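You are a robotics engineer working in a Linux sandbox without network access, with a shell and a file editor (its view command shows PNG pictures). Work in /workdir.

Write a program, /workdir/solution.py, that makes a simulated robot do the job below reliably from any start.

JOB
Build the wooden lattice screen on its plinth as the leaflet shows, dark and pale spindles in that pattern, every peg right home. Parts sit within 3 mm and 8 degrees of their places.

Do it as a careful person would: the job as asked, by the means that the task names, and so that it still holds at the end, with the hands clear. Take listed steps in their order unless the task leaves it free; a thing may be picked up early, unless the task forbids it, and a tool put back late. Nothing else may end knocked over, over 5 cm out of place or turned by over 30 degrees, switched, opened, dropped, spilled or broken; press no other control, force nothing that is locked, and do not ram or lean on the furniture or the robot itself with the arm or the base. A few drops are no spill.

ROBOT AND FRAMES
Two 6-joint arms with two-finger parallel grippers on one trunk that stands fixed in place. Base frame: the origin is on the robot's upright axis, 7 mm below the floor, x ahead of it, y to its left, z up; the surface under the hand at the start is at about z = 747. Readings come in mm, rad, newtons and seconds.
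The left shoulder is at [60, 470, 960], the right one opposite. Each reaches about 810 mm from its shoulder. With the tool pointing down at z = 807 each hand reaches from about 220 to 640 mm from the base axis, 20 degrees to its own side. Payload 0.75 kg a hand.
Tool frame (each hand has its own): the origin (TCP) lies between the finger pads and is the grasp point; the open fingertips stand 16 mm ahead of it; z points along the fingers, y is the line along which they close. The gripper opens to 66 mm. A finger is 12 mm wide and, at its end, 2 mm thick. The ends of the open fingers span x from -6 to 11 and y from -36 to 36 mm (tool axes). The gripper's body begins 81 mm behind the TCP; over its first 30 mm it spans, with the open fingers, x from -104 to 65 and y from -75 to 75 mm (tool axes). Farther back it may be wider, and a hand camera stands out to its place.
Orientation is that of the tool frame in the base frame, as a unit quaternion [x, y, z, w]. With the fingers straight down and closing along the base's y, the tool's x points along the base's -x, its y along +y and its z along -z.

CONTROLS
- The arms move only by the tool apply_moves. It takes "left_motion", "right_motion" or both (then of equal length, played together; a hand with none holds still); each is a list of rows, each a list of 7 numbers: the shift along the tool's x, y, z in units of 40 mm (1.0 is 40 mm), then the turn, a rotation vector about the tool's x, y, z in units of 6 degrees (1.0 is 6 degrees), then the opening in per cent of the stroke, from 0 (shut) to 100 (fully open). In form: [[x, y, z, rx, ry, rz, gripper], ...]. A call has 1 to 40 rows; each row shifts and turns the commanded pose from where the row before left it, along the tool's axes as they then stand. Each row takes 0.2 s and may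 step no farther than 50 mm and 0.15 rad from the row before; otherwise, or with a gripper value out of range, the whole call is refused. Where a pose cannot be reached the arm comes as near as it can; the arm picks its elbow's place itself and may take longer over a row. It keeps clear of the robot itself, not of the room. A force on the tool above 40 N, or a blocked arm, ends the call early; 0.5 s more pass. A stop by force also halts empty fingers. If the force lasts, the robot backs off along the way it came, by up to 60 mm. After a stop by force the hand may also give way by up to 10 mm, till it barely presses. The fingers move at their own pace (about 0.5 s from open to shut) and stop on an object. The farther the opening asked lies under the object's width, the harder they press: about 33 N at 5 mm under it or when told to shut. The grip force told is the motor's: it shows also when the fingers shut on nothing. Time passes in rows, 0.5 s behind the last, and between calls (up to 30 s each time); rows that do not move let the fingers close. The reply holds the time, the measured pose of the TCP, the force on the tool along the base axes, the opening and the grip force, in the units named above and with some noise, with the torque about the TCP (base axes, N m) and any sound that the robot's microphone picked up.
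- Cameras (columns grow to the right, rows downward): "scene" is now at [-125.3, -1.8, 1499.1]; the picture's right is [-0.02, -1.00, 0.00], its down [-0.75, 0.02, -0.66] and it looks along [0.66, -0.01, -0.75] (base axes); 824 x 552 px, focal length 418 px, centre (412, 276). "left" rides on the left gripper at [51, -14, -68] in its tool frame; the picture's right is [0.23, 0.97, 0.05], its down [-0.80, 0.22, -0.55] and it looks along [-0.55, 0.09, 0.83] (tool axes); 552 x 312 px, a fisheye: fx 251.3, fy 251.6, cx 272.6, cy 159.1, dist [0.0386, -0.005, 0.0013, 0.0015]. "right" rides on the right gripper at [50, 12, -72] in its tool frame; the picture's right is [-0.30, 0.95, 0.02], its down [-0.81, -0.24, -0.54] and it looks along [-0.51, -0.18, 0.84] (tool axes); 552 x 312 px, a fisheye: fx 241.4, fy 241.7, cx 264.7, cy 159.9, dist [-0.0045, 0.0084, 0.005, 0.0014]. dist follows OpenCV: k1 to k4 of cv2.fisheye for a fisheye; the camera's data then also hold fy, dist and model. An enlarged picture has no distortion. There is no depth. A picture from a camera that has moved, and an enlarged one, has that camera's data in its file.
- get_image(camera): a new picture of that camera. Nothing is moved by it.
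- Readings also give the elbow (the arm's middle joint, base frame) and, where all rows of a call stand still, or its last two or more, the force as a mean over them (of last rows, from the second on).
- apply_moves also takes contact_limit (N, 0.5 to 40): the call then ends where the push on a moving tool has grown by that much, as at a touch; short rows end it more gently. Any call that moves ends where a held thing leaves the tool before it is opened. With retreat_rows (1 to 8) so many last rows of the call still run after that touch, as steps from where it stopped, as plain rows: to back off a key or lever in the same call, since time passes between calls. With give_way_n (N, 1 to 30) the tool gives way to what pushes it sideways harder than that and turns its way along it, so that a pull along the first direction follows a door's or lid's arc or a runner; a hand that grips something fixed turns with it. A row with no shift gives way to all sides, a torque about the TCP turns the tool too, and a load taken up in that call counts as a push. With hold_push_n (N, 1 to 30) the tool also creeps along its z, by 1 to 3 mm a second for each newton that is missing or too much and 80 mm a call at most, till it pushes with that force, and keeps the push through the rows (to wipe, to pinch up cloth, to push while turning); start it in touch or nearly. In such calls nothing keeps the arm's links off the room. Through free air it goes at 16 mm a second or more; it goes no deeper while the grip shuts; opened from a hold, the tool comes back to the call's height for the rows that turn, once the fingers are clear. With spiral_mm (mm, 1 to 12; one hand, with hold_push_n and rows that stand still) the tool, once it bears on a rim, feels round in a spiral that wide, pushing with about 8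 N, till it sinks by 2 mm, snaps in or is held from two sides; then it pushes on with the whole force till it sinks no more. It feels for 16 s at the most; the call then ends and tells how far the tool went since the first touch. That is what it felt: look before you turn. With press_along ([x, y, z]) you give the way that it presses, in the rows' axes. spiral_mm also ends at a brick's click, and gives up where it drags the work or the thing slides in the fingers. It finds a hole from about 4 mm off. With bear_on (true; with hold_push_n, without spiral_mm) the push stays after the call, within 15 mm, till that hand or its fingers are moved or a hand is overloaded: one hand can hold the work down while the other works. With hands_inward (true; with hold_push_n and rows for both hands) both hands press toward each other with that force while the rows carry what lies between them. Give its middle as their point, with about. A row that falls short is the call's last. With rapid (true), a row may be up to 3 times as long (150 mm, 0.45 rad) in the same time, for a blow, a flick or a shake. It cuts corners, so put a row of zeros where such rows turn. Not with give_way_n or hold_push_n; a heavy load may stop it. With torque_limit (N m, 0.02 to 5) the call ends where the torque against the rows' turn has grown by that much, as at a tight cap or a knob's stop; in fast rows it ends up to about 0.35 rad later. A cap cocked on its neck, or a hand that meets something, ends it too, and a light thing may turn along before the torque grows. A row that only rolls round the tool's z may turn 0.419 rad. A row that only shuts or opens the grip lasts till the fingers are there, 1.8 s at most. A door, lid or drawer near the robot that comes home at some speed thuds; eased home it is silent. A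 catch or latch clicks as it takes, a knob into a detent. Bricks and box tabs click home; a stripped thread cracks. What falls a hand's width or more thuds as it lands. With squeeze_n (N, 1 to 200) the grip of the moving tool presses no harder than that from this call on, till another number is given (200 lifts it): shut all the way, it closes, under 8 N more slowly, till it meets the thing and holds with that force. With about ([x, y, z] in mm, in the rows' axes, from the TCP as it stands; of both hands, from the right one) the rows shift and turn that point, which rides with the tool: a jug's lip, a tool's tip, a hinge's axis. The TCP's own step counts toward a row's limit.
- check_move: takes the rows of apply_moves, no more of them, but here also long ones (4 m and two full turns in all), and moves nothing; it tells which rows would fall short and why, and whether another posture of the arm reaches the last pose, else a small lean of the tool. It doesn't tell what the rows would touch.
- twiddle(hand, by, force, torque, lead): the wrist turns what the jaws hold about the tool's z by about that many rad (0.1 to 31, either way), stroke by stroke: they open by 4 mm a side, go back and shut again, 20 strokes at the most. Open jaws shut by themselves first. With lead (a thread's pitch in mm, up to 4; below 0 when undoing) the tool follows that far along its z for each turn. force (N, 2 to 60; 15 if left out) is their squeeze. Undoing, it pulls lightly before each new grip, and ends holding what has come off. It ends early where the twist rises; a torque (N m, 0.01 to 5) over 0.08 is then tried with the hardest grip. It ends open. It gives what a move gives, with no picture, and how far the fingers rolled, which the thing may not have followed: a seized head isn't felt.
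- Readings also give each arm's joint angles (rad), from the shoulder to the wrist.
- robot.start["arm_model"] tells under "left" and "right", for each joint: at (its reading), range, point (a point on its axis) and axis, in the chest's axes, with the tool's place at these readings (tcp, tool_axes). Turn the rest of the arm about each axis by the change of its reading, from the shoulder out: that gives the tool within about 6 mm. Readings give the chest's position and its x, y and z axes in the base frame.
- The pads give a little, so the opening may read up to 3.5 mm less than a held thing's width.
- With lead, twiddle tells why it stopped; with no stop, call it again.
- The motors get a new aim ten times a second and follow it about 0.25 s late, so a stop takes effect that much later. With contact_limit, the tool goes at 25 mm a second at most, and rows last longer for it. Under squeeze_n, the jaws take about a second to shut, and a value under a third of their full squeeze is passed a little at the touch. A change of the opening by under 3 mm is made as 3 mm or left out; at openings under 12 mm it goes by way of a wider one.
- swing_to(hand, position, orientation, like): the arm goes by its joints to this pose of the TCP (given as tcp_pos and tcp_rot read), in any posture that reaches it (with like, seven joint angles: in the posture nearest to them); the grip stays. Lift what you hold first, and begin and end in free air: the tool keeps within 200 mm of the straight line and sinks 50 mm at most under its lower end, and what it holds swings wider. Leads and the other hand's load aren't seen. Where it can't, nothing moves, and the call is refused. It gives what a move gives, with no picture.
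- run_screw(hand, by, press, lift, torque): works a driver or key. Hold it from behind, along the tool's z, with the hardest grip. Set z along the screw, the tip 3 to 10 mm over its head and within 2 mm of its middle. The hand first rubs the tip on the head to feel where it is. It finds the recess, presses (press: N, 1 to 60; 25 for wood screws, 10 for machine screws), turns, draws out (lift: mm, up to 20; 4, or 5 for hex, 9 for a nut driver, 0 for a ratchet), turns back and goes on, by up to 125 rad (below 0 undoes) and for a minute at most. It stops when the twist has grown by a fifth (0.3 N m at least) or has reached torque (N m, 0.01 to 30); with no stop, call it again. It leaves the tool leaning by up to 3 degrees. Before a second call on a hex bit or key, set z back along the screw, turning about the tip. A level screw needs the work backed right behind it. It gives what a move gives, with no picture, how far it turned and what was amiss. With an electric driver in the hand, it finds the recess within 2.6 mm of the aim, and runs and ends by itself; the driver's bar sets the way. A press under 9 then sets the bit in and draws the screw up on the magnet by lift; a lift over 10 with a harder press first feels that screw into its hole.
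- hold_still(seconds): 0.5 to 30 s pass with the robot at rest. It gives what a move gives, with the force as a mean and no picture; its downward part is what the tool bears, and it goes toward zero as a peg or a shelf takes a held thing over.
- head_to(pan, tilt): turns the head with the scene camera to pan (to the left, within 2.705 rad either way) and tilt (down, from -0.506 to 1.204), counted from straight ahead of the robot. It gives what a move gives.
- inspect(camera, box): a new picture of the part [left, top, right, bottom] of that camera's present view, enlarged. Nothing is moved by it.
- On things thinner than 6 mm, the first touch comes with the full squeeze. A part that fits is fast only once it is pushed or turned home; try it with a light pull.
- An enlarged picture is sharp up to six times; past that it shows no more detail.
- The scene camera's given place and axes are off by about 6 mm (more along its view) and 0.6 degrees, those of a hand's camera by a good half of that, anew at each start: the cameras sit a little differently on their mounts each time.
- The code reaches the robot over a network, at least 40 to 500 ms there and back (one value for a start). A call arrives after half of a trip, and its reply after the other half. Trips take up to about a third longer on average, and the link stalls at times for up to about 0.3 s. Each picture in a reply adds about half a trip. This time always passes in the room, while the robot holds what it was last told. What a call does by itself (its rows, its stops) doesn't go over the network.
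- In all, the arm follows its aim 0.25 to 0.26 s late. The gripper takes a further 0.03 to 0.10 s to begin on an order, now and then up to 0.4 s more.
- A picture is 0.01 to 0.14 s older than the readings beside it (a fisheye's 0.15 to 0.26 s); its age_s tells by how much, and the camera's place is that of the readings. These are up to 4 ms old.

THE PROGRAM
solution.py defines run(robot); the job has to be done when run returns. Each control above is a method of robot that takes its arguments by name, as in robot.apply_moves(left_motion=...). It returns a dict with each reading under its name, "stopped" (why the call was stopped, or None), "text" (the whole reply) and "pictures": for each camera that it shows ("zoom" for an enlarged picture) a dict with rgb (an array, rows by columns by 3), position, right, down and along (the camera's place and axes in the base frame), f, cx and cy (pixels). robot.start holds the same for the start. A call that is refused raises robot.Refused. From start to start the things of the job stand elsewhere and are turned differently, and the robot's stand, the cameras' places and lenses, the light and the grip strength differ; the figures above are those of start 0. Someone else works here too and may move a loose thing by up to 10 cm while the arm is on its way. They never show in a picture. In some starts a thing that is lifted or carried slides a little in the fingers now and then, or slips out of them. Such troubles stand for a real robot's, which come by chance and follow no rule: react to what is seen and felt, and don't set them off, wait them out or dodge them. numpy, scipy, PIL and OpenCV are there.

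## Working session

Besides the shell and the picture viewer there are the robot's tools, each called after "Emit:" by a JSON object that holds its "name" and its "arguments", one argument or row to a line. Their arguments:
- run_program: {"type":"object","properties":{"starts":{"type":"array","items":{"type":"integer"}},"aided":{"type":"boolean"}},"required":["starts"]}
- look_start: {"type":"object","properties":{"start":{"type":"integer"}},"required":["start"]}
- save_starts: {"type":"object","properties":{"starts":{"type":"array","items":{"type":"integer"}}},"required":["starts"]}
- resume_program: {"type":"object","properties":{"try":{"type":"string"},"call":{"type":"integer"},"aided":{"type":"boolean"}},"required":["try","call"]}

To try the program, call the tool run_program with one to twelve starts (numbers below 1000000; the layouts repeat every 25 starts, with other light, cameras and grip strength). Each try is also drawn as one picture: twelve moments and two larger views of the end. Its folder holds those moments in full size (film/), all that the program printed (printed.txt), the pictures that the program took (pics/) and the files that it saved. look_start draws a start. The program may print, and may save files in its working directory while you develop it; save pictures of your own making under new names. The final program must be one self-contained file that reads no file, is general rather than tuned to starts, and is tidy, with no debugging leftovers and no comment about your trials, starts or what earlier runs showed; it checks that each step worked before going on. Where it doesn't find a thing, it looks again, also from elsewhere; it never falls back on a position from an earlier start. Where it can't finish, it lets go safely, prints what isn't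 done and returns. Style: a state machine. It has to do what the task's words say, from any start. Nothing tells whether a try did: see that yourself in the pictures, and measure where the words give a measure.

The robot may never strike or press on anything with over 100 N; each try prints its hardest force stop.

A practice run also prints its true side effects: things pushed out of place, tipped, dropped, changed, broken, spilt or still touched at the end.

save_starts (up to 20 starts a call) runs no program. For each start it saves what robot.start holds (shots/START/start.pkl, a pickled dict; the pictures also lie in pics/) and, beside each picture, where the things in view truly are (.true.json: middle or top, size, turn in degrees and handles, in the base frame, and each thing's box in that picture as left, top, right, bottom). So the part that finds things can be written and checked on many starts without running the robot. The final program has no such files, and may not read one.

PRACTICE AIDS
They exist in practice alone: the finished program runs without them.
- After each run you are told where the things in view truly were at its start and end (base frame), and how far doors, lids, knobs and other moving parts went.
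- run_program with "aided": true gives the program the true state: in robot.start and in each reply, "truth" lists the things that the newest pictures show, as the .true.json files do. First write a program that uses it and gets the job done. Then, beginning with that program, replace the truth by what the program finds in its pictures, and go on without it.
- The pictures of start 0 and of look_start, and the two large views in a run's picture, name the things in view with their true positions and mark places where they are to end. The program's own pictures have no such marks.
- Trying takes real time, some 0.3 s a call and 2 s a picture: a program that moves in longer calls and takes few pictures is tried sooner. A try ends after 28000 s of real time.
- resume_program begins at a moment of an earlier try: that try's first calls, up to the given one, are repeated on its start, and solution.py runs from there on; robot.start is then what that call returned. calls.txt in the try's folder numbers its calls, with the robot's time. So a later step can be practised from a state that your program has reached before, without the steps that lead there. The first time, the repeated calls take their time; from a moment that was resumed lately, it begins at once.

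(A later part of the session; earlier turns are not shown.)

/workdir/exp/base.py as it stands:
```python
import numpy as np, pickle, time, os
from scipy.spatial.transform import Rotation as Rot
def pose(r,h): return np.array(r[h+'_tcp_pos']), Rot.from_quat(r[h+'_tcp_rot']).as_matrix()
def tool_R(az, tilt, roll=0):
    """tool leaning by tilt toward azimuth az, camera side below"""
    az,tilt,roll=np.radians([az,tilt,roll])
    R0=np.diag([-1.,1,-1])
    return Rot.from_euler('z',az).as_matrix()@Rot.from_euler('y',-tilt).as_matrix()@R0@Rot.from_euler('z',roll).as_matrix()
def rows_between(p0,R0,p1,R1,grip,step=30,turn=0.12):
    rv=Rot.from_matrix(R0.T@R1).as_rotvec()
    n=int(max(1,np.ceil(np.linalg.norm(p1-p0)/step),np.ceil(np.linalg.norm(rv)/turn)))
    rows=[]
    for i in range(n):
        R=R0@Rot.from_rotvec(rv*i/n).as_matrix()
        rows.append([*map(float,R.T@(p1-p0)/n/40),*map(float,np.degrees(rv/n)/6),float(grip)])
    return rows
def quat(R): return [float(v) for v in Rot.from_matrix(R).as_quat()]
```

```bash
cd /workdir; grep -v '^right_\|^chest\|^head' runs/004_start0/printed.txt | head -75; ls runs/004_start0 runs/004_start0/pics; python3 -c "
from PIL import Image
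import glob
fs=sorted(glob.glob('runs/004_start0/pics/*.png'))[3:]
W=Image.new('RGB',(2*552,3*312))
for i,f in enumerate(fs):
    im=Image.open(f); print(im.size); W.paste(im.resize((552,312)),((i%2)*552,(i//2)*312))
W.save('tmp/a.png')"
```

```text
/workdir/runs/004_start0 2
clock: 4.0
left_tcp_pos: [330.8, 60.7, 1073.0]
left_tcp_rot: [0.003, 1.0, 0.006, -0.004]
left_ft_force: [-9.8, 15.2, -8.9]
left_moment: [-0.25, -0.2, 0.01]
left_opening: 65.9
left_finger_force: 0.1
left_joint angles: [0.986, 0.546, 0.0, 0.728, 0.002, 1.883, 0.981]
left_elbow: [174.0, 298.1, 1185.0]
t 15.383485794067383
clock: 17.2
left_tcp_pos: [447.1, 54.3, 892.6]
left_tcp_rot: [0.371, 0.896, -0.093, 0.228]
left_ft_force: [-6.8, 7.3, 1.6]
left_moment: [0.29, 0.14, -0.02]
left_opening: 65.9
left_finger_force: 0.1
left_joint angles: [0.829, 0.515, 0.0, 1.482, -0.037, 0.649, 0.066]
left_elbow: [194.7, 322.8, 1191.9]
left joints allow a turn about the tool's z of: [3.142, -2.967]
arr [450.  50. 900.] [-2.9  4.3 -7.4] [1.17 0.96 0.05] [-6.8, 7.3, 1.6] 17.2
zero [450.  50. 900.] [-3.   4.  -8.6] [ 1.1   1.08 -0.03] [-6.8, 7.3, 1.8] 18.0
zero [450.  50. 900.] [-3.   4.  -8.6] [ 1.1   1.08 -0.03] [-7.1, 6.3, 1.2] 18.9
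zero [450.  50. 900.] [-3.   4.  -8.6] [ 1.1   1.08 -0.03] [-6.6, 6.8, 1.9] 19.7
0 [451.  50. 900.] [-3.5  3.5 -9.2] [ 1.1   1.08 -0.03] [-8.1, 8.0, 1.6] 20.6
0 [452.  50. 900.] [-4.1  3.1 -8.8] [ 0.95  1.02 -0.04] [-8.8, 8.7, 0.0] 21.4
0 [453.  50. 900.] [-4.9  3.3 -9.3] [ 0.98  1.01 -0.15] [-9.0, 8.7, 0.7] 22.3
0 [454.  50. 900.] [-4.1  3.  -9.2] [ 0.91  0.92 -0.03] [-8.2, 10.0, -0.1] 23.1
0 [455.  50. 900.] [-4.   2.3 -9. ] [ 0.87  0.82 -0.02] [-9.6, 9.1, 0.0] 24.0
0 [456.  50. 900.] [-4.3  2.6 -9.5] [ 0.87  0.82 -0.02] [-8.8, 9.8, -0.4] 24.8
0 [455.  50. 900.] [-3.2  2.7 -9.5] [ 0.87  0.82 -0.02] [-5.4, 5.9, 0.4] 25.7
0 [454.  50. 900.] [-2.2  2.7 -9.5] [ 0.87  0.82 -0.02] [-2.4, 2.9, 0.5] 26.5
0 [453.  50. 900.] [-1.2  2.7 -9.5] [ 0.87  0.82 -0.02] [1.0, -1.6, 1.6] 27.4
0 [452.  50. 900.] [-0.2  2.7 -9.5] [ 0.87  0.82 -0.02] [1.3, -0.4, 1.8] 28.2
0 [451.  50. 900.] [-0.3  1.6 -9.7] [0.88 0.93 0.07] [3.3, -3.8, 1.2] 29.1
0 [450.  50. 900.] [ -0.2   1.7 -10.4] [1.04 1.02 0.13] [5.2, -3.8, 1.7] 29.9
0 [449.  50. 900.] [ -0.6   2.4 -12.3] [1.08 1.12 0.12] [7.0, -6.4, 0.4] 30.8
0 [448.  50. 900.] [ -1.2   2.7 -14.2] [1.29 1.27 0.02] [7.5, -7.2, 0.4] 31.6
0 [447.  50. 900.] [ -1.8   3.6 -16.4] [1.49 1.46 0.07] [9.4, -8.9, -1.1] 32.5
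0 [446.  50. 900.] [ -1.5   3.2 -16.5] [1.49 1.46 0.07] [8.8, -8.7, -1.3] 33.4
0 [445.  50. 900.] [ -0.7   3.1 -16.6] [1.49 1.46 0.07] [9.3, -8.4, -1.6] 34.2
0 [444.  50. 900.] [ -1.6   3.  -18.8] [ 1.71  1.61 -0.03] [10.0, -9.9, -1.0] 35.1
0 [445.  50. 900.] [ -2.6   3.  -18.9] [ 1.71  1.61 -0.03] [5.0, -5.0, -2.9] 35.9
0 [446.  50. 900.] [ -3.6   3.1 -18.9] [ 1.71  1.61 -0.03] [2.2, -2.3, -3.3] 36.8
0 [447.  50. 900.] [ -4.6   3.1 -18.9] [ 1.71  1.61 -0.03] [-0.6, 0.4, -3.6] 37.6
0 [448.  50. 900.] [ -5.1   2.8 -18. ] [ 1.58  1.51 -0.19] [-2.4, 2.9, -4.2] 38.5
0 [449.  50. 900.] [ -5.2   3.5 -17.7] [ 1.54  1.41 -0.18] [-2.4, 3.6, -4.2] 39.3
0 [450.  50. 900.] [ -4.8   3.  -16.2] [ 1.42  1.22 -0.06] [-4.1, 3.8, -2.8] 40.1
1 [450.  51. 900.] [ -4.7   2.3 -16.3] [ 1.47  1.32 -0.07] [-3.6, 3.2, -3.5] 41.0
1 [450.  52. 900.] [ -3.7   2.1 -16.3] [ 1.47  1.32 -0.07] [0.6, -2.1, -3.4] 41.8
1 [450.  53. 900.] [ -3.6   1.3 -16.3] [ 1.47  1.32 -0.07] [4.5, -4.9, -1.7] 42.7
1 [450.  54. 900.] [ -2.6   0.9 -16.5] [1.34 1.37 0.01] [7.3, -9.8, -1.4] 43.5
1 [450.  55. 900.] [ -3.4   1.3 -17.7] [ 1.66  1.51 -0.02] [10.7, -10.5, -1.1] 44.4
1 [450.  56. 900.] [ -3.2   1.5 -19. ] [ 1.71  1.61 -0.03] [9.4, -11.4, -3.7] 45.2
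1 [450.  55. 900.] [ -3.2   2.5 -19. ] [ 1.71  1.61 -0.03] [6.9, -7.8, -3.1] 46.1
1 [450.  54. 900.] [ -3.2   3.5 -19. ] [ 1.71  1.61 -0.03] [3.2, -3.8, -3.7] 47.0
1 [450.  53. 900.] [ -3.2   4.5 -19. ] [ 1.71  1.61 -0.03] [1.3, -0.3, -2.8] 47.8
1 [450.  52. 900.] [ -3.2   5.5 -18.9] [ 1.75  1.71 -0.04] [-2.3, 2.5, -2.8] 48.7
1 [450.  51. 900.] [ -2.6   5.3 -17.2] [1.47 1.47 0.17] [-2.1, 4.1, -3.4] 49.5
1 [450.  50. 900.] [ -2.9   4.3 -15.6] [1.34 1.37 0.01] [-5.1, 4.9, -2.6] 50.4
1 [450.  49. 900.] [ -3.    4.5 -14.7] [1.27 1.28 0.12] [-4.5, 5.4, -1.9] 51.2
1 [450.  48. 900.] [ -1.6   3.9 -12.1] [1.04 1.02 0.13] [-5.8, 7.3, -0.2] 52.1
1 [450.  47. 900.] [ -2.1   4.4 -12. ] [ 1.1   1.08 -0.03] [-5.0, 4.9, -0.3] 52.9
1 [450.  46. 900.] [ -2.    4.1 -10.5] [ 0.91  0.92 -0.03] [-7.2, 9.9, -0.6] 53.7
1 [450.  45. 900.] [ -2.5   4.5 -10.4] [ 0.91  0.92 -0.03] [-8.1, 9.9, 0.3] 54.6
1 [450.  44. 900.] [-2.3  4.3 -9.8] [ 0.87  0.82 -0.02] [-7.8, 9.7, 0.5] 55.4
1 [450.  45. 900.] [-2.3  3.1 -9.4] [ 0.87  0.82 -0.02] [-8.4, 8.5, 0.0] 56.3
1 [450.  46. 900.] [-2.3  2.1 -9.4] [ 0.87  0.82 -0.02] [-4.6, 5.4, 0.6] 57.1
1 [450.  47. 900.] [-2.3  1.1 -9.4] [ 0.87  0.82 -0.02] [-1.8, 1.9, 2.0] 58.0
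1 [450.  48. 900.] [-2.2  0.1 -9.4] [ 0.87  0.82 -0.02] [1.6, -2.6, 2.7] 58.8
1 [450.  49. 900.] [ -2.5   0.6 -11.1] [ 1.08  0.97 -0.12] [2.5, -3.4, 0.2] 59.7
1 [450.  50. 900.] [ -2.5   1.2 -12.7] [ 1.23  1.03 -0.1 ] [4.0, -6.6, 2.0] 60.5
2 [450.  50. 901.] [ -2.5   1.2 -13.7] [ 1.23  1.03 -0.1 ] [2.3, -3.0, -1.8] 61.4
2 [450.  50. 902.] [ -2.5   1.2 -14.7] [ 1.23  1.03 -0.1 ] [2.0, -2.2, -1.9] 62.2
runs/004_start0:
calls.txt
film
film.png
log.pkl
pics
printed.txt
solution.py

runs/004_start0/pics:
000_left.json
000_left.png
000_right.json
000_right.png
000_scene.json
000_scene.png
004_right.json
004_right.png
005_zoom.json
005_zoom.png
008_right.json
008_right.png
009_zoom.json
009_zoom.png
012_right.json
012_right.png
013_zoom.json
013_zoom.png
(552, 312)
(552, 552)
(552, 312)
(552, 552)
(552, 312)
(552, 552)
```

View /workdir/tmp/a.png

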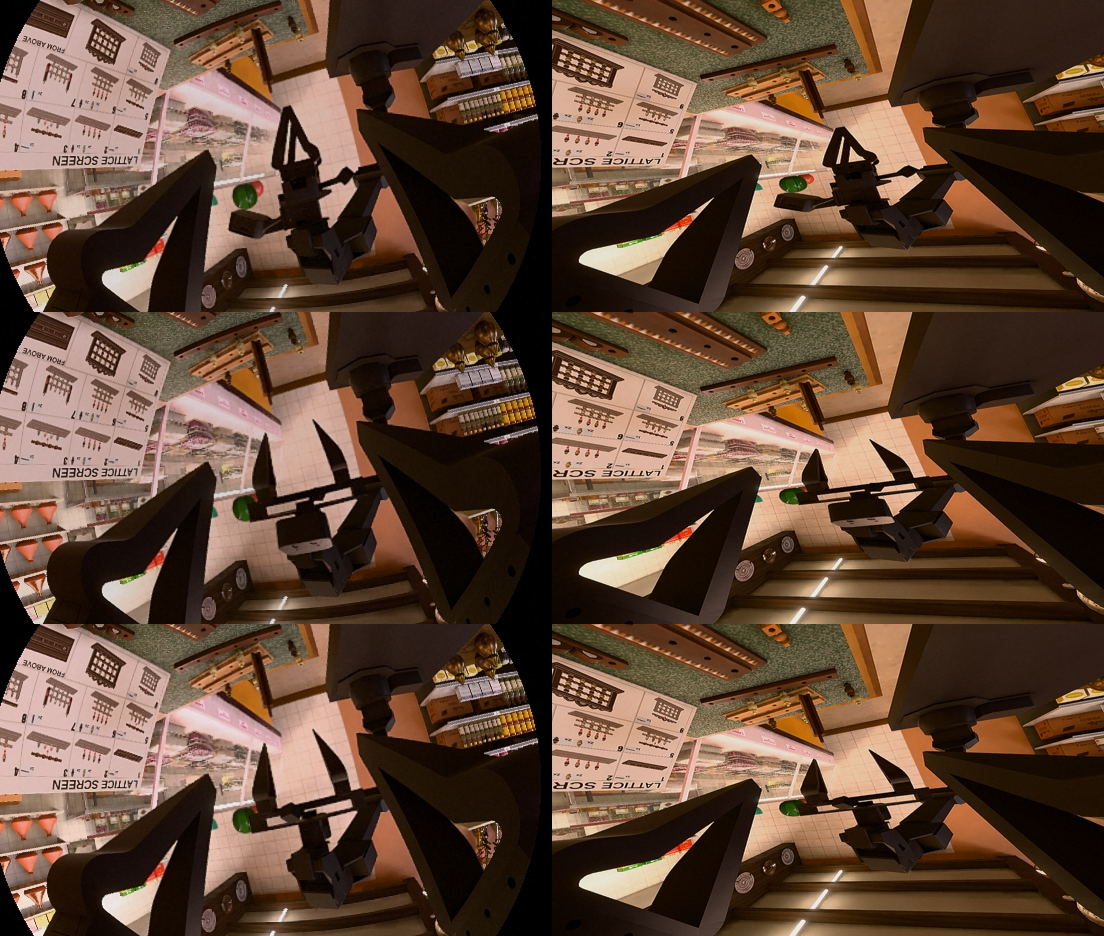

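```bash
cd /workdir; cat runs/004_start0/pics/004_right.json runs/004_start0/pics/005_zoom.json; echo
cat >> exp/base.py <<'EOF'
SH={'left':np.array([60.,470,960]),'right':np.array([60.,-470,960])}
class Model:
    def __init__(s,start,h):
        m=start['arm_model'][h]; k=[0,1,3,4,5,6]
        s.at=np.array(m['at'])[k]; s.pt=np.array(m['point'])[k]; s.ax=np.array(m['axis'])[k]
        s.ax/=np.linalg.norm(s.ax,axis=1)[:,None]
        s.tcp=np.array(m['tcp']); s.R=Rot.from_matrix(np.array(m['tool_axes']).T).as_matrix()
        s.c=np.array(start['chest position'])
    def fk(s,q):
        p=s.tcp.copy();R=s.R.copy()
        for i in range(5,-1,-1):
            T=Rot.from_rotvec(s.ax[i]*(q[i]-s.at[i])).as_matrix()
            p=T@(p-s.pt[i])+s.pt[i];R=T@R
        return p+s.c,R
    def zero(s):
        pts=s.pt.copy();axs=s.ax.copy()
        for i in range(5,-1,-1):
            T=Rot.from_rotvec(s.ax[i]*(-s.at[i])).as_matrix()
            pts[i+1:]=(pts[i+1:]-s.pt[i])@T.T+s.pt[i];axs[i+1:]=axs[i+1:]@T.T
        return pts,axs
def joints(r,h): return np.array(r[h+'_joint angles'])[[0,1,3,4,5,6]]
EOF
python3 -c "
exec(open('exp/base.py').read())
np.set_printoptions(precision=3,suppress=True,linewidth=200)
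for s in (0,1,2,3):
  d=pickle.load(open(f'shots/{s}/start.pkl','rb'))
  print(d['chest position'],d['chest axes'],d['head pan, tilt'],d['pictures']['scene']['position'],d['pictures']['scene']['f'])
  for h in ('left','right'):
    m=Model(d,h)
    if s==0: print(np.hstack(m.zero()))
    p,R=m.fk(np.zeros(6)); print(p,R.ravel())
    p,R=pose(d,h); c=d['pictures'][h]; print('  cam',R.T@(c['position']-p),R.T@c['along'],R.T@c['right'],c['f'],c['cx'],c['cy'],c['dist'], p)
"
```

```text
{"position": [320.2, -255.2, 1138.5], "right": [-0.9505, 0.177, 0.2554], "down": [0.2585, -0.0058, 0.966], "along": [0.1724, 0.9842, -0.0402], "f": 241.4, "cx": 264.7, "cy": 159.9, "fy": 241.7, "dist": [-0.0045, 0.0084, 0.005, 0.0014], "model": "fisheye", "age_s": 0.192}{"position": [320.2, -255.2, 1138.5], "right": [-0.9505, 0.177, 0.2554], "down": [0.2585, -0.0058, 0.966], "along": [0.1724, 0.9842, -0.0402], "f": 265.6, "cx": 262.9, "cy": 284.8, "age_s": 0.202}
[-0.1, 0.1, 960.2] [[1.0, -0.0003, 0.0], [0.0003, 1.0, 0.0], [0.0, 0.0, 1.0]] [-0.023, 0.855] [-125.3   -1.8 1499.1] 417.7
[[ 60.    470.    -48.1     0.      0.     -1.   ]
 [ 60.    470.     -0.     -0.      1.      0.   ]
 [119.575 470.019 299.978  -0.      1.      0.   ]
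 [119.561 470.023 499.977   0.     -0.     -1.   ]
 [119.552 469.986 599.946  -0.      1.      0.   ]
 [119.547 470.012 704.658  -0.      0.     -1.   ]]
[ 119.418  470.141 1759.87 ] [ 1.     0.001 -0.001 -0.001  1.    -0.     0.001  0.     1.   ]
  cam [ 50.763 -13.881 -68.365] [-0.546  0.093  0.832] [0.234 0.971 0.045] 251.3 272.6 159.1 [ 0.039 -0.005  0.001  0.002] [ 322.8  144.  1054.6]
[[  60.    -470.     -48.       0.       0.       1.   ]
 [  60.    -470.      -0.      -0.       1.       0.   ]
 [ 119.568 -469.984  300.036   -0.       1.      -0.   ]
 [ 119.604 -469.999  500.086    0.      -0.       1.   ]
 [ 119.666 -469.959  600.007   -0.       1.      -0.   ]
 [ 119.622 -470.014  704.719    0.       0.       1.   ]]
[ 119.47  -469.9   1759.929] [ 1.    -0.001 -0.001  0.001  1.     0.     0.001 -0.     1.   ]
  cam [ 48.495  12.209 -72.222] [-0.506 -0.18   0.844] [-0.298  0.954  0.025] 241.4 264.7 159.9 [-0.004  0.008  0.005  0.001] [ 329.  -125.9 1050.9]
[0.2, -0.1, 960.0] [[1.0, 0.0, 0.0], [0.0, 1.0, 0.0], [0.0, 0.0, 1.0]] [-0.218, 0.873] [-128.1  -17.5 1497.7] 403.7
[ 119.642  469.902 1759.778] [ 1.     0.001 -0.001 -0.001  1.    -0.     0.001  0.     1.   ]
  cam [ 47.98  -13.205 -70.615] [-0.627  0.214  0.749] [ 0.306  0.952 -0.016] 248.0 277.7 157.3 [0.022 0.    0.002 0.001] [ 316.8  157.7 1062.8]
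[ 119.758 -470.154 1759.788] [ 1.    -0.001 -0.001  0.001  1.    -0.     0.001  0.     1.   ]
  cam [ 54.672   9.403 -72.893] [-0.591 -0.087  0.802] [-0.223  0.973 -0.059] 248.1 277.0 149.4 [-0.03   0.02   0.002  0.001] [ 332.7 -115.5 1041.5]
[-0.2, -0.2, 960.0] [[1.0, -0.0002, 0.0], [0.0002, 1.0, 0.0], [0.0, 0.0, 1.0]] [-0.161, 1.11] [-142.8  -10.4 1480.3] 315.6
[ 119.217  469.783 1759.66 ] [ 1.     0.001 -0.001 -0.001  1.     0.     0.001 -0.     1.   ]
  cam [ 46.344  -9.69  -70.28 ] [-0.59   0.137  0.796] [0.272 0.962 0.036] 270.1 286.8 164.0 [-0.014 -0.003  0.002  0.001] [345.2  69.3 985. ]
[ 119.211 -470.187 1759.715] [ 1.    -0.001 -0.001  0.001  1.    -0.     0.001  0.     1.   ]
  cam [ 53.162  15.014 -69.025] [-0.637 -0.108  0.763] [-0.24   0.969 -0.063] 259.8 278.4 149.4 [-0.014  0.004  0.006  0.   ] [ 349.3 -228.9 1071.1]
[-0.3, -0.0, 959.8] [[1.0, 0.0, 0.0], [0.0, 1.0, 0.0], [0.0, 0.0, 1.0]] [0.052, 0.967] [-132.     4.  1490.3] 311.5
[ 119.13   470.07  1759.512] [ 1.     0.001 -0.001 -0.001  1.     0.     0.001 -0.     1.   ]
  cam [ 52.54  -12.076 -73.657] [-0.614  0.15   0.775] [ 0.221  0.975 -0.013] 245.6 276.3 161.5 [-0.005 -0.002  0.005  0.001] [ 274.6   88.7 1057.9]
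[ 119.106 -469.974 1759.665] [ 1.    -0.001 -0.001  0.001  1.    -0.     0.001  0.     1.   ]
  cam [ 44.362  14.18  -68.391] [-0.571 -0.156  0.806] [-0.23   0.973  0.024] 257.8 273.9 155.1 [0.022 0.003 0.    0.   ] [ 323.1 -141.4 1040.4]
```

```bash
cd /workdir; cat >> exp/base.py <<'EOF'
SG={'left':-1.,'right':1.}
def Rz(a): c,s=np.cos(a),np.sin(a); return np.array([[c,-s,0],[s,c,0],[0,0,1.]])
def Ry(a): c,s=np.cos(a),np.sin(a); return np.array([[c,0,s],[0,1.,0],[-s,0,c]])
def fk(h,q):
    g=SG[h]; R=Rz(g*q[0])@Ry(q[1]); p=SH[h]+R@[59.55,0,300]; R=R@Ry(q[2]); p=p+R[:,2]*300
    R=R@Rz(g*q[3])@Ry(q[4])@Rz(g*q[5]); return p+200*R[:,2],R
def ik(h,p,R):
    g=SG[h]; w=p-200*R[:,2]-SH[h]; az=np.arctan2(w[1],w[0]); r=np.hypot(w[0],w[1]); d=np.linalg.norm(w)
    a=np.hypot(59.55,300); off=np.arctan2(59.55,300)
    c=(d*d-a*a-9e4)/(600*a)
    if abs(c)>1: return None
    e=np.arccos(c); q2=np.arctan2(r,w[2])-np.arctan2(300*np.sin(e),a+300*c)-off; q3=e+off
    M=(Rz(az)@Ry(q2+q3)).T@R
    return np.array([g*az,q2,q3,g*np.arctan2(M[1,2],M[0,2]),np.arccos(M[2,2]),g*np.arctan2(M[2,1],-M[2,0])])
def slim(r): return {k:v for k,v in r.items() if k!='text'}
EOF
cat exp/base.py > solution.py; cat >> solution.py <<'EOF'
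def run(robot):
    np.set_printoptions(precision=2,suppress=True,linewidth=200)
    print('begin',time.ctime())
    log=[]
    H=('left','right')
    cmd={}
    for h in H:
        cmd[h]=(np.array([250,-SG[h]*480,1100.]),tool_R(0,0))
        robot.swing_to(hand=h,position=cmd[h][0].tolist(),orientation=quat(cmd[h][1]))
    def go(tg,tag,grip=100,still=0):
        rows={h:rows_between(*cmd[h],*tg[h],grip) for h in tg}
        n=max(len(v) for v in rows.values())+still
        for h in tg: rows[h]+=[[0,0,0,0,0,0,grip]]*(n-len(rows[h])); cmd[h]=tg[h]
        r=robot.apply_moves(**{h+'_motion':v for h,v in rows.items()})
        log.append((tag,dict(cmd),slim(r)))
        if r['stopped']: print(r['stopped'])
        return r
    def pic(tag,r): log.append((tag,dict(cmd),slim(r))); return r
    t0=time.time()
    r=pic('scene',robot.get_image(camera='scene'))
    c=r['pictures']['scene']
    pl=[t for t in r['truth'] if 'plinth' in t['name']][0]; ctr=np.array(pl['centre'])
    def proj(p):
        d=p-c['position']; return np.array([c['cx'],c['cy']])+c['f']*np.array([d@c['right'],d@c['down']])/(d@c['along'])
    for dy in (300,0,-300):
        u=proj(ctr+[-30,dy,0]); w=c['f']*0.24
        pic('mosaic',robot.inspect(camera='scene',box=[int(u[0]-w),int(u[1]-w*.67),int(u[0]+w),int(u[1]+w*.67)]))
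    u=proj(ctr+[260,0,130]); w=c['f']*0.3
    pic('leaflet',robot.inspect(camera='scene',box=[int(u[0]-w),max(0,int(u[1]-w*.67)),int(u[0]+w),int(u[1]+w*.67)]))
    print('scene pics',time.time()-t0); t0=time.time()
    rng=np.random.default_rng(0)
    for k in range(14):
        tg={}
        for h in H:
            while True:
                near=(k%2==0)==(h=='left')
                p=np.array([rng.uniform(300,ctr[0]+30),ctr[1]-SG[h]*(rng.uniform(-60,100) if near else rng.uniform(330,400)),rng.uniform(860,1000) if near else rng.uniform(1020,1060)])
                az=np.degrees(np.arctan2(*(p-SH[h])[[1,0]]))+rng.uniform(-40,40)
                R=tool_R(az,rng.uniform(-5,35),rng.uniform(-40,40))
                q=ik(h,p,R)
                if q is not None and q[2]>.5 and q[4]>.3: break
            tg[h]=(p,R)
        go({h:(np.array([*cmd[h][0][:2],1060]),cmd[h][1]) for h in H},'up')
        go({h:(np.array([*tg[h][0][:2],1060]),tg[h][1]) for h in H},'over')
        go(tg,'pose',still=2)
        for h in H: pic('cal',robot.get_image(camera=h))
    print('cal',time.time()-t0); t0=time.time()
    go({h:(np.array([*cmd[h][0][:2],1060]),cmd[h][1]) for h in H},'up')
    go({h:(np.array([450,-SG[h]*130,1020.]),tool_R(SG[h]*40,25)) for h in H},'over')
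    q0={h:ik(h,*cmd[h]) for h in H}
    for d in list(range(1,9))+list(range(7,-9,-1))+list(range(-7,3)):
        go({h:fk(h,q0[h]+d*np.array([.003,.004,.004,.006,.006,.008])) for h in H},'ramp',still=2)
    for k in range(16):
        go({h:fk(h,q0[h]+rng.uniform(-1,1,6)*(.03 if k<8 else .06)) for h in H},'jump',still=2)
    print('ramp',time.time()-t0)
    pickle.dump(log,open('log.pkl','wb'))
    print('end',time.ctime())
EOF
```

```text
(no output)
```

Emit:
{"name": "run_program", "arguments": {
  "starts": [0,3,5,12],
  "aided": true
}}

```text
start 0: the program ran to its end; ended at 180 s after 129 calls; force stops 0; side effects: none; picture: runs/005_start0/film.png
truly, at the start (base frame, mm): screen plinth middle [482.0, -7.0, 768.0], turned -71.0 degrees; grooved stile middle [370.0, 269.0, 857.0], turned -106.0 degrees; grooved stile middle [433.0, -358.0, 857.0], turned 70.0 degrees; dark spindle middle [384.0, -278.0, 784.0], turned 18.0 degrees; pale spindle middle [264.0, 327.0, 784.0], turned -90.0 degrees; pale spindle middle [399.0, 386.0, 784.0], turned -135.0 degrees; dark spindle middle [575.0, -252.0, 767.0], turned 9.0 degrees; turned bar middle [319.0, -167.0, 766.0], turned 95.0 degrees; pale spindle middle [440.0, -401.0, 784.0], turned -112.0 degrees; dark spindle middle [277.0, 270.0, 784.0], turned 31.0 degrees; dark spindle middle [478.0, -262.0, 784.0], turned -96.0 degrees; pale spindle middle [483.0, 256.0, 784.0], turned 171.0 degrees; turned bar middle [369.0, -30.0, 766.0], turned -79.0 degrees; dark spindle middle [552.0, -251.0, 784.0], turned -52.0 degrees; pale spindle middle [406.0, 247.0, 784.0], turned -174.0 degrees; pale spindle middle [601.0, -390.0, 784.0], turned 99.0 degrees
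truly, at the end (base frame, mm): screen plinth middle [482.0, -7.0, 768.0], turned -71.0 degrees; grooved stile middle [370.0, 269.0, 857.0], turned -106.0 degrees; grooved stile middle [433.0, -358.0, 857.0], turned 70.0 degrees; dark spindle middle [384.0, -278.0, 784.0], turned 18.0 degrees; pale spindle middle [264.0, 327.0, 784.0], turned -90.0 degrees; pale spindle middle [399.0, 386.0, 784.0], turned -135.0 degrees; dark spindle middle [575.0, -252.0, 767.0], turned 9.0 degrees; turned bar middle [319.0, -167.0, 766.0], turned 95.0 degrees; pale spindle middle [440.0, -401.0, 784.0], turned -112.0 degrees; dark spindle middle [277.0, 270.0, 784.0], turned 31.0 degrees; dark spindle middle [478.0, -262.0, 784.0], turned -96.0 degrees; pale spindle middle [483.0, 256.0, 784.0], turned 171.0 degrees; turned bar middle [369.0, -30.0, 766.0], turned -79.0 degrees; dark spindle middle [552.0, -251.0, 784.0], turned -52.0 degrees; pale spindle middle [406.0, 247.0, 784.0], turned -174.0 degrees; dark spindle middle [485.0, 378.0, 789.0], turned 170.0 degrees
begin Mon Jan  4 18:43:45 2027
scene pics 3.3613781929016113
cal 101.74543595314026
ramp 54.54692840576172
end Mon Jan  4 18:46:28 2027

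start 3: the program ran to its end; ended at 167 s after 129 calls; force stops 0; side effects: none; picture: runs/005_start3/film.png
truly, at the start (base frame, mm): screen plinth middle [542.0, -109.0, 757.0], turned -97.0 degrees; grooved stile middle [506.0, 193.0, 849.0], turned 155.0 degrees; grooved stile middle [377.0, -433.0, 849.0], turned -90.0 degrees; dark spindle middle [325.0, -312.0, 773.0], turned 63.0 degrees; pale spindle middle [510.0, 293.0, 773.0], turned 84.0 degrees; pale spindle middle [563.0, 327.0, 773.0], turned -135.0 degrees; dark spindle middle [519.0, -403.0, 778.0], turned 142.0 degrees; turned bar middle [376.0, -59.0, 755.0], turned 83.0 degrees; pale spindle middle [285.0, -355.0, 773.0], turned 55.0 degrees; dark spindle middle [441.0, 258.0, 773.0], turned 6.0 degrees; dark spindle middle [421.0, -335.0, 773.0], turned -43.0 degrees; pale spindle middle [629.0, 144.0, 773.0], turned 17.0 degrees; turned bar middle [441.0, -57.0, 755.0], turned 65.0 degrees; dark spindle middle [495.0, -349.0, 773.0], turned -117.0 degrees; pale spindle middle [543.0, 137.0, 759.0], turned -8.0 degrees; pale spindle middle [463.0, -504.0, 773.0], turned 180.0 degrees
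truly, at the end (base frame, mm): screen plinth middle [542.0, -109.0, 757.0], turned -97.0 degrees; grooved stile middle [506.0, 193.0, 849.0], turned 155.0 degrees; grooved stile middle [377.0, -433.0, 849.0], turned -90.0 degrees; dark spindle middle [325.0, -312.0, 773.0], turned 63.0 degrees; pale spindle middle [510.0, 293.0, 773.0], turned 84.0 degrees; pale spindle middle [563.0, 327.0, 773.0], turned -135.0 degrees; dark spindle middle [519.0, -403.0, 778.0], turned 142.0 degrees; turned bar middle [376.0, -59.0, 755.0], turned 83.0 degrees; pale spindle middle [285.0, -355.0, 773.0], turned 55.0 degrees; dark spindle middle [441.0, 258.0, 773.0], turned 6.0 degrees; dark spindle middle [421.0, -335.0, 773.0], turned -43.0 degrees; pale spindle middle [629.0, 144.0, 773.0], turned 17.0 degrees; turned bar middle [441.0, -57.0, 755.0], turned 65.0 degrees; dark spindle middle [495.0, -349.0, 773.0], turned -117.0 degrees; pale spindle middle [543.0, 137.0, 759.0], turned -8.0 degrees; dark spindle middle [591.0, 280.0, 773.0], turned -18.0 degrees
begin Mon Jan  4 18:43:54 2027
scene pics 3.0709784030914307
cal 97.44886112213135
ramp 50.57583999633789
end Mon Jan  4 18:46:28 2027

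start 5: the program ran to its end; ended at 175 s after 129 calls; force stops 0; side effects: none; picture: runs/005_start5/film.png
truly, at the start (base frame, mm): screen plinth middle [491.0, 23.0, 769.0], turned -76.0 degrees; grooved stile middle [525.0, 384.0, 862.0], turned -78.0 degrees; grooved stile middle [420.0, -358.0, 862.0], turned -16.0 degrees; dark spindle middle [427.0, -251.0, 785.0], turned 80.0 degrees; pale spindle middle [341.0, 405.0, 767.0], turned -168.0 degrees; pale spindle middle [401.0, 413.0, 785.0], turned 29.0 degrees; dark spindle middle [539.0, -230.0, 767.0], turned -163.0 degrees; turned bar middle [314.0, 5.0, 767.0], turned 94.0 degrees; pale spindle middle [438.0, -409.0, 785.0], turned -1.0 degrees; dark spindle middle [287.0, 277.0, 767.0], turned 102.0 degrees; dark spindle middle [556.0, -331.0, 793.0], turned 101.0 degrees; pale spindle middle [520.0, 285.0, 785.0], turned 133.0 degrees; turned bar middle [364.0, -14.0, 767.0], turned 91.0 degrees; dark spindle middle [604.0, -187.0, 767.0], turned 30.0 degrees; pale spindle middle [380.0, 327.0, 790.0], turned 43.0 degrees; pale spindle middle [487.0, -290.0, 783.0], turned 26.0 degrees
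truly, at the end (base frame, mm): screen plinth middle [491.0, 23.0, 769.0], turned -76.0 degrees; grooved stile middle [525.0, 384.0, 862.0], turned -78.0 degrees; grooved stile middle [420.0, -358.0, 862.0], turned -16.0 degrees; dark spindle middle [427.0, -251.0, 785.0], turned 80.0 degrees; pale spindle middle [341.0, 405.0, 767.0], turned -168.0 degrees; pale spindle middle [401.0, 413.0, 785.0], turned 29.0 degrees; dark spindle middle [539.0, -230.0, 767.0], turned -163.0 degrees; turned bar middle [314.0, 5.0, 767.0], turned 94.0 degrees; pale spindle middle [438.0, -409.0, 785.0], turned -1.0 degrees; dark spindle middle [287.0, 277.0, 767.0], turned 102.0 degrees; dark spindle middle [556.0, -331.0, 793.0], turned 101.0 degrees; pale spindle middle [520.0, 285.0, 785.0], turned 133.0 degrees; turned bar middle [364.0, -14.0, 767.0], turned 91.0 degrees; dark spindle middle [604.0, -187.0, 767.0], turned 30.0 degrees; pale spindle middle [380.0, 327.0, 790.0], turned 43.0 degrees; pale spindle middle [487.0, -290.0, 783.0], turned 26.0 degrees
begin Mon Jan  4 18:44:12 2027
scene pics 3.390493392944336
cal 101.4183521270752
ramp 53.88231348991394
end Mon Jan  4 18:46:53 2027

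start 12: the program ran to its end; ended at 212 s after 129 calls; force stops 0; side effects: none; picture: runs/005_start12/film.png
truly, at the start (base frame, mm): screen plinth middle [473.0, -196.0, 768.0], turned -108.0 degrees; grooved stile middle [646.0, 109.0, 856.0], turned -109.0 degrees; grooved stile middle [331.0, -510.0, 856.0], turned 59.0 degrees; dark spindle middle [505.0, -522.0, 788.0], turned 36.0 degrees; pale spindle middle [374.0, 183.0, 784.0], turned 36.0 degrees; pale spindle middle [511.0, 202.0, 784.0], turned 178.0 degrees; dark spindle middle [470.0, -486.0, 791.0], turned -178.0 degrees; turned bar middle [246.0, -318.0, 766.0], turned 81.0 degrees; pale spindle middle [313.0, -560.0, 784.0], turned 98.0 degrees; dark spindle middle [451.0, 123.0, 791.0], turned -109.0 degrees; dark spindle middle [460.0, -536.0, 791.0], turned 155.0 degrees; pale spindle middle [592.0, 126.0, 782.0], turned 165.0 degrees; turned bar middle [381.0, -211.0, 766.0], turned -106.0 degrees; dark spindle middle [429.0, -477.0, 782.0], turned -11.0 degrees; pale spindle middle [504.0, 105.0, 791.0], turned 91.0 degrees; pale spindle middle [476.0, -597.0, 766.0], turned 167.0 degrees
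truly, at the end (base frame, mm): screen plinth middle [473.0, -196.0, 768.0], turned -108.0 degrees; grooved stile middle [646.0, 109.0, 856.0], turned -109.0 degrees; grooved stile middle [331.0, -510.0, 856.0], turned 59.0 degrees; dark spindle middle [505.0, -522.0, 788.0], turned 36.0 degrees; pale spindle middle [374.0, 183.0, 784.0], turned 36.0 degrees; pale spindle middle [511.0, 202.0, 784.0], turned 178.0 degrees; dark spindle middle [470.0, -486.0, 791.0], turned -178.0 degrees; turned bar middle [246.0, -318.0, 766.0], turned 81.0 degrees; pale spindle middle [313.0, -560.0, 784.0], turned 98.0 degrees; dark spindle middle [451.0, 123.0, 791.0], turned -109.0 degrees; dark spindle middle [460.0, -536.0, 791.0], turned 155.0 degrees; pale spindle middle [592.0, 126.0, 782.0], turned 165.0 degrees; turned bar middle [381.0, -211.0, 766.0], turned -106.0 degrees; dark spindle middle [429.0, -477.0, 782.0], turned -11.0 degrees; pale spindle middle [504.0, 105.0, 791.0], turned 91.0 degrees; pale spindle middle [476.0, -597.0, 766.0], turned 167.0 degrees
begin Mon Jan  4 18:44:03 2027
scene pics 4.818757057189941
cal 116.4470944404602
ramp 64.89064288139343
end Mon Jan  4 18:47:12 2027
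```

```bash
ls /workdir/runs
```

```text
003_start0
004_start0
005_start0
005_start12
005_start3
005_start5
```

```bash
cd /workdir; cat > tools/plot.py <<'EOF'
import numpy as np, cv2
COL=[(200,30,30),(30,140,30),(30,30,220),(0,0,0),(200,0,200),(0,160,200),(160,160,0),(120,120,120)]
def panel(series,title='',w=330,h=260,lines=True,equal=False):
    im=np.full((h,w,3),255,np.uint8)
    X=np.concatenate([s[0] for s in series]);Y=np.concatenate([s[1] for s in series])
    x0,x1,y0,y1=np.nanmin(X),np.nanmax(X),np.nanmin(Y),np.nanmax(Y)
    if x1==x0:x1+=1
    if y1==y0:y1+=1
    f=lambda x,y:(int(40+(x-x0)/(x1-x0)*(w-50)),int(h-20-(y-y0)/(y1-y0)*(h-40)))
    for v in np.linspace(y0,y1,5): cv2.line(im,f(x0,v),f(x1,v),(225,225,225)); cv2.putText(im,'%.3g'%v,(0,f(0,v)[1]+4),0,.35,(0,0,0))
    for v in np.linspace(x0,x1,5): cv2.line(im,f(v,y0),f(v,y1),(225,225,225)); cv2.putText(im,'%.3g'%v,(f(v,0)[0]-15,h-4),0,.35,(0,0,0))
    for i,(x,y) in enumerate(series):
        p=[f(a,b) for a,b in zip(x,y) if np.isfinite(a+b)]
        for a in p: cv2.circle(im,a,2 if len(p)<300 else 1,COL[i%8],-1)
        if lines: cv2.polylines(im,[np.array(p)],False,COL[i%8],1,cv2.LINE_AA)
    cv2.putText(im,title,(45,12),0,.45,(0,0,0)); return im
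def grid(ims,n,path=None,rgb=False):
    h=max(i.shape[0] for i in ims);w=max(i.shape[1] for i in ims)
    W=np.zeros((h*((len(ims)+n-1)//n),w*n,3),np.uint8)
    for k,i in enumerate(ims):
        if i.ndim==2:i=np.dstack([i]*3)
        W[k//n*h:k//n*h+i.shape[0],k%n*w:k%n*w+i.shape[1]]=i
    if path: cv2.imwrite(path,W[...,::-1] if rgb else W)
    return W
EOF
cat > tools/a1.py <<'EOF'
exec(open('exp/base.py').read())
from plot import *
np.set_printoptions(precision=1,suppress=True,linewidth=200)
S=[[] for _ in range(6)];T=[[] for _ in range(6)];U=[[] for _ in range(6)]
for s in (0,3,5,12):
    log=pickle.load(open(f'runs/005_start{s}/log.pkl','rb'))
    for h in ('left','right'):
        L=[(ik(h,*c[h]),joints(r,h),ik(h,*pose(r,h))) for t,c,r in log if t=='ramp']
        L=np.array(L); q0=L[-3,0]
        print(s,h,'ik-vs-read mrad',1e3*(L[:,2]-L[:,1]).mean(0),1e3*(L[:,2]-L[:,1]).std(0))
        for j in range(6): S[j].append((1e3*(L[:,0,j]-q0[j]),1e3*(L[:,1,j]-q0[j])))
        L=np.array([(ik(h,*c[h]),joints(r,h)) for t,c,r in log if t=='jump'])
        for j in range(6): T[j].append((1e3*(L[1:,0,j]-L[:-1,1,j]),1e3*(L[1:,1,j]-L[1:,0,j])))
        L=np.array([(ik(h,*c[h]),joints(r,h)) for t,c,r in log if t in('pose','up','over') and ik(h,*c[h]) is not None])
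        for j in range(6): U[j].append((1e3*(L[1:,0,j]-L[:-1,1,j]),np.clip(1e3*(L[1:,1,j]-L[1:,0,j]),-50,50)))
grid([panel(S[j],f'j{j} ramp cmd/read',270) for j in range(6)]+[panel(T[j],f'j{j} jump step/err',270,lines=False) for j in range(6)]+[panel(U[j],f'j{j} big step/err',270,lines=False) for j in range(6)],6,'tmp/a.png')
EOF
PYTHONPATH=tools python3 tools/a1.py
```

```text
Traceback (most recent call last):
  File "/workdir/tools/a1.py", line 2, in <module>
    from plot import *
  File "/workdir/tools/plot.py", line 1, in <module>
    import numpy as np, cv2
ModuleNotFoundError: No module named 'cv2'
```

View /workdir/tmp/a.png

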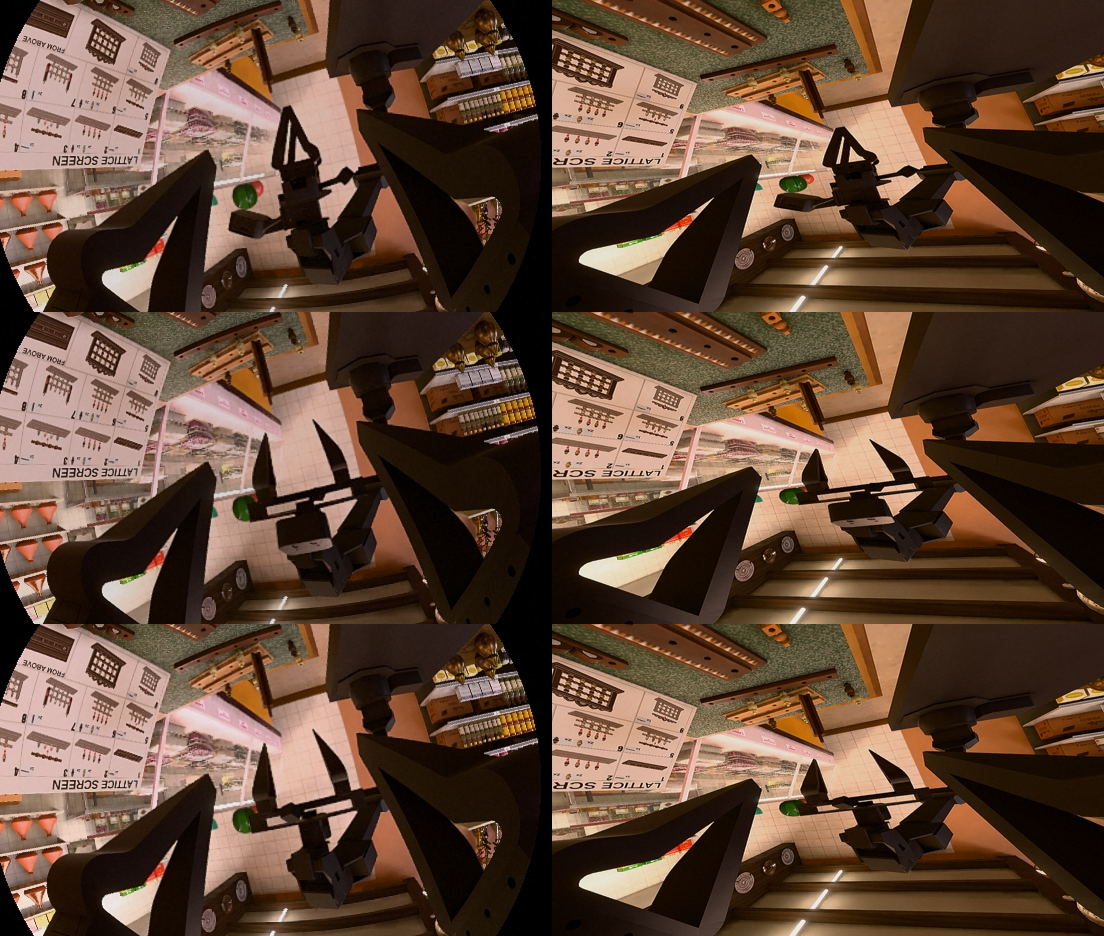

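```bash
cd /workdir; rm tmp/a.png; python3 tools/a1.py
```

```text
0 left ik-vs-read mrad [-0.2 -0.8  0.3  0.1 -0.5  0.4] [0.8 1.  1.2 1.2 1.6 1.5]
0 right ik-vs-read mrad [ 0.  -0.9  0.6  0.  -0.5  0.6] [0.7 0.8 1.  1.2 1.4 1.5]
3 left ik-vs-read mrad [ 0.  -0.6  0.5  0.1 -0.4  0.8] [0.8 0.9 1.2 1.4 1.5 1.4]
3 right ik-vs-read mrad [ 0.1 -0.7  0.5 -0.2 -0.1  1.2] [0.6 0.8 1.2 1.3 1.1 1.7]
5 left ik-vs-read mrad [-0.  -0.5  0.   0.   0.   0.7] [0.7 0.7 1.1 1.4 1.5 1.6]
5 right ik-vs-read mrad [-0.  -0.8  0.8  0.2 -0.7  0.9] [0.6 0.8 1.1 1.1 1.3 1.3]
12 left ik-vs-read mrad [ 0.1 -1.1  0.   0.1 -0.3  0.9] [0.8 0.6 1.2 1.2 1.2 1.4]
12 right ik-vs-read mrad [ 0.1 -0.8  0.5 -0.  -0.9  0.9] [0.7 0.9 1.4 1.1 1.5 1.1]
```

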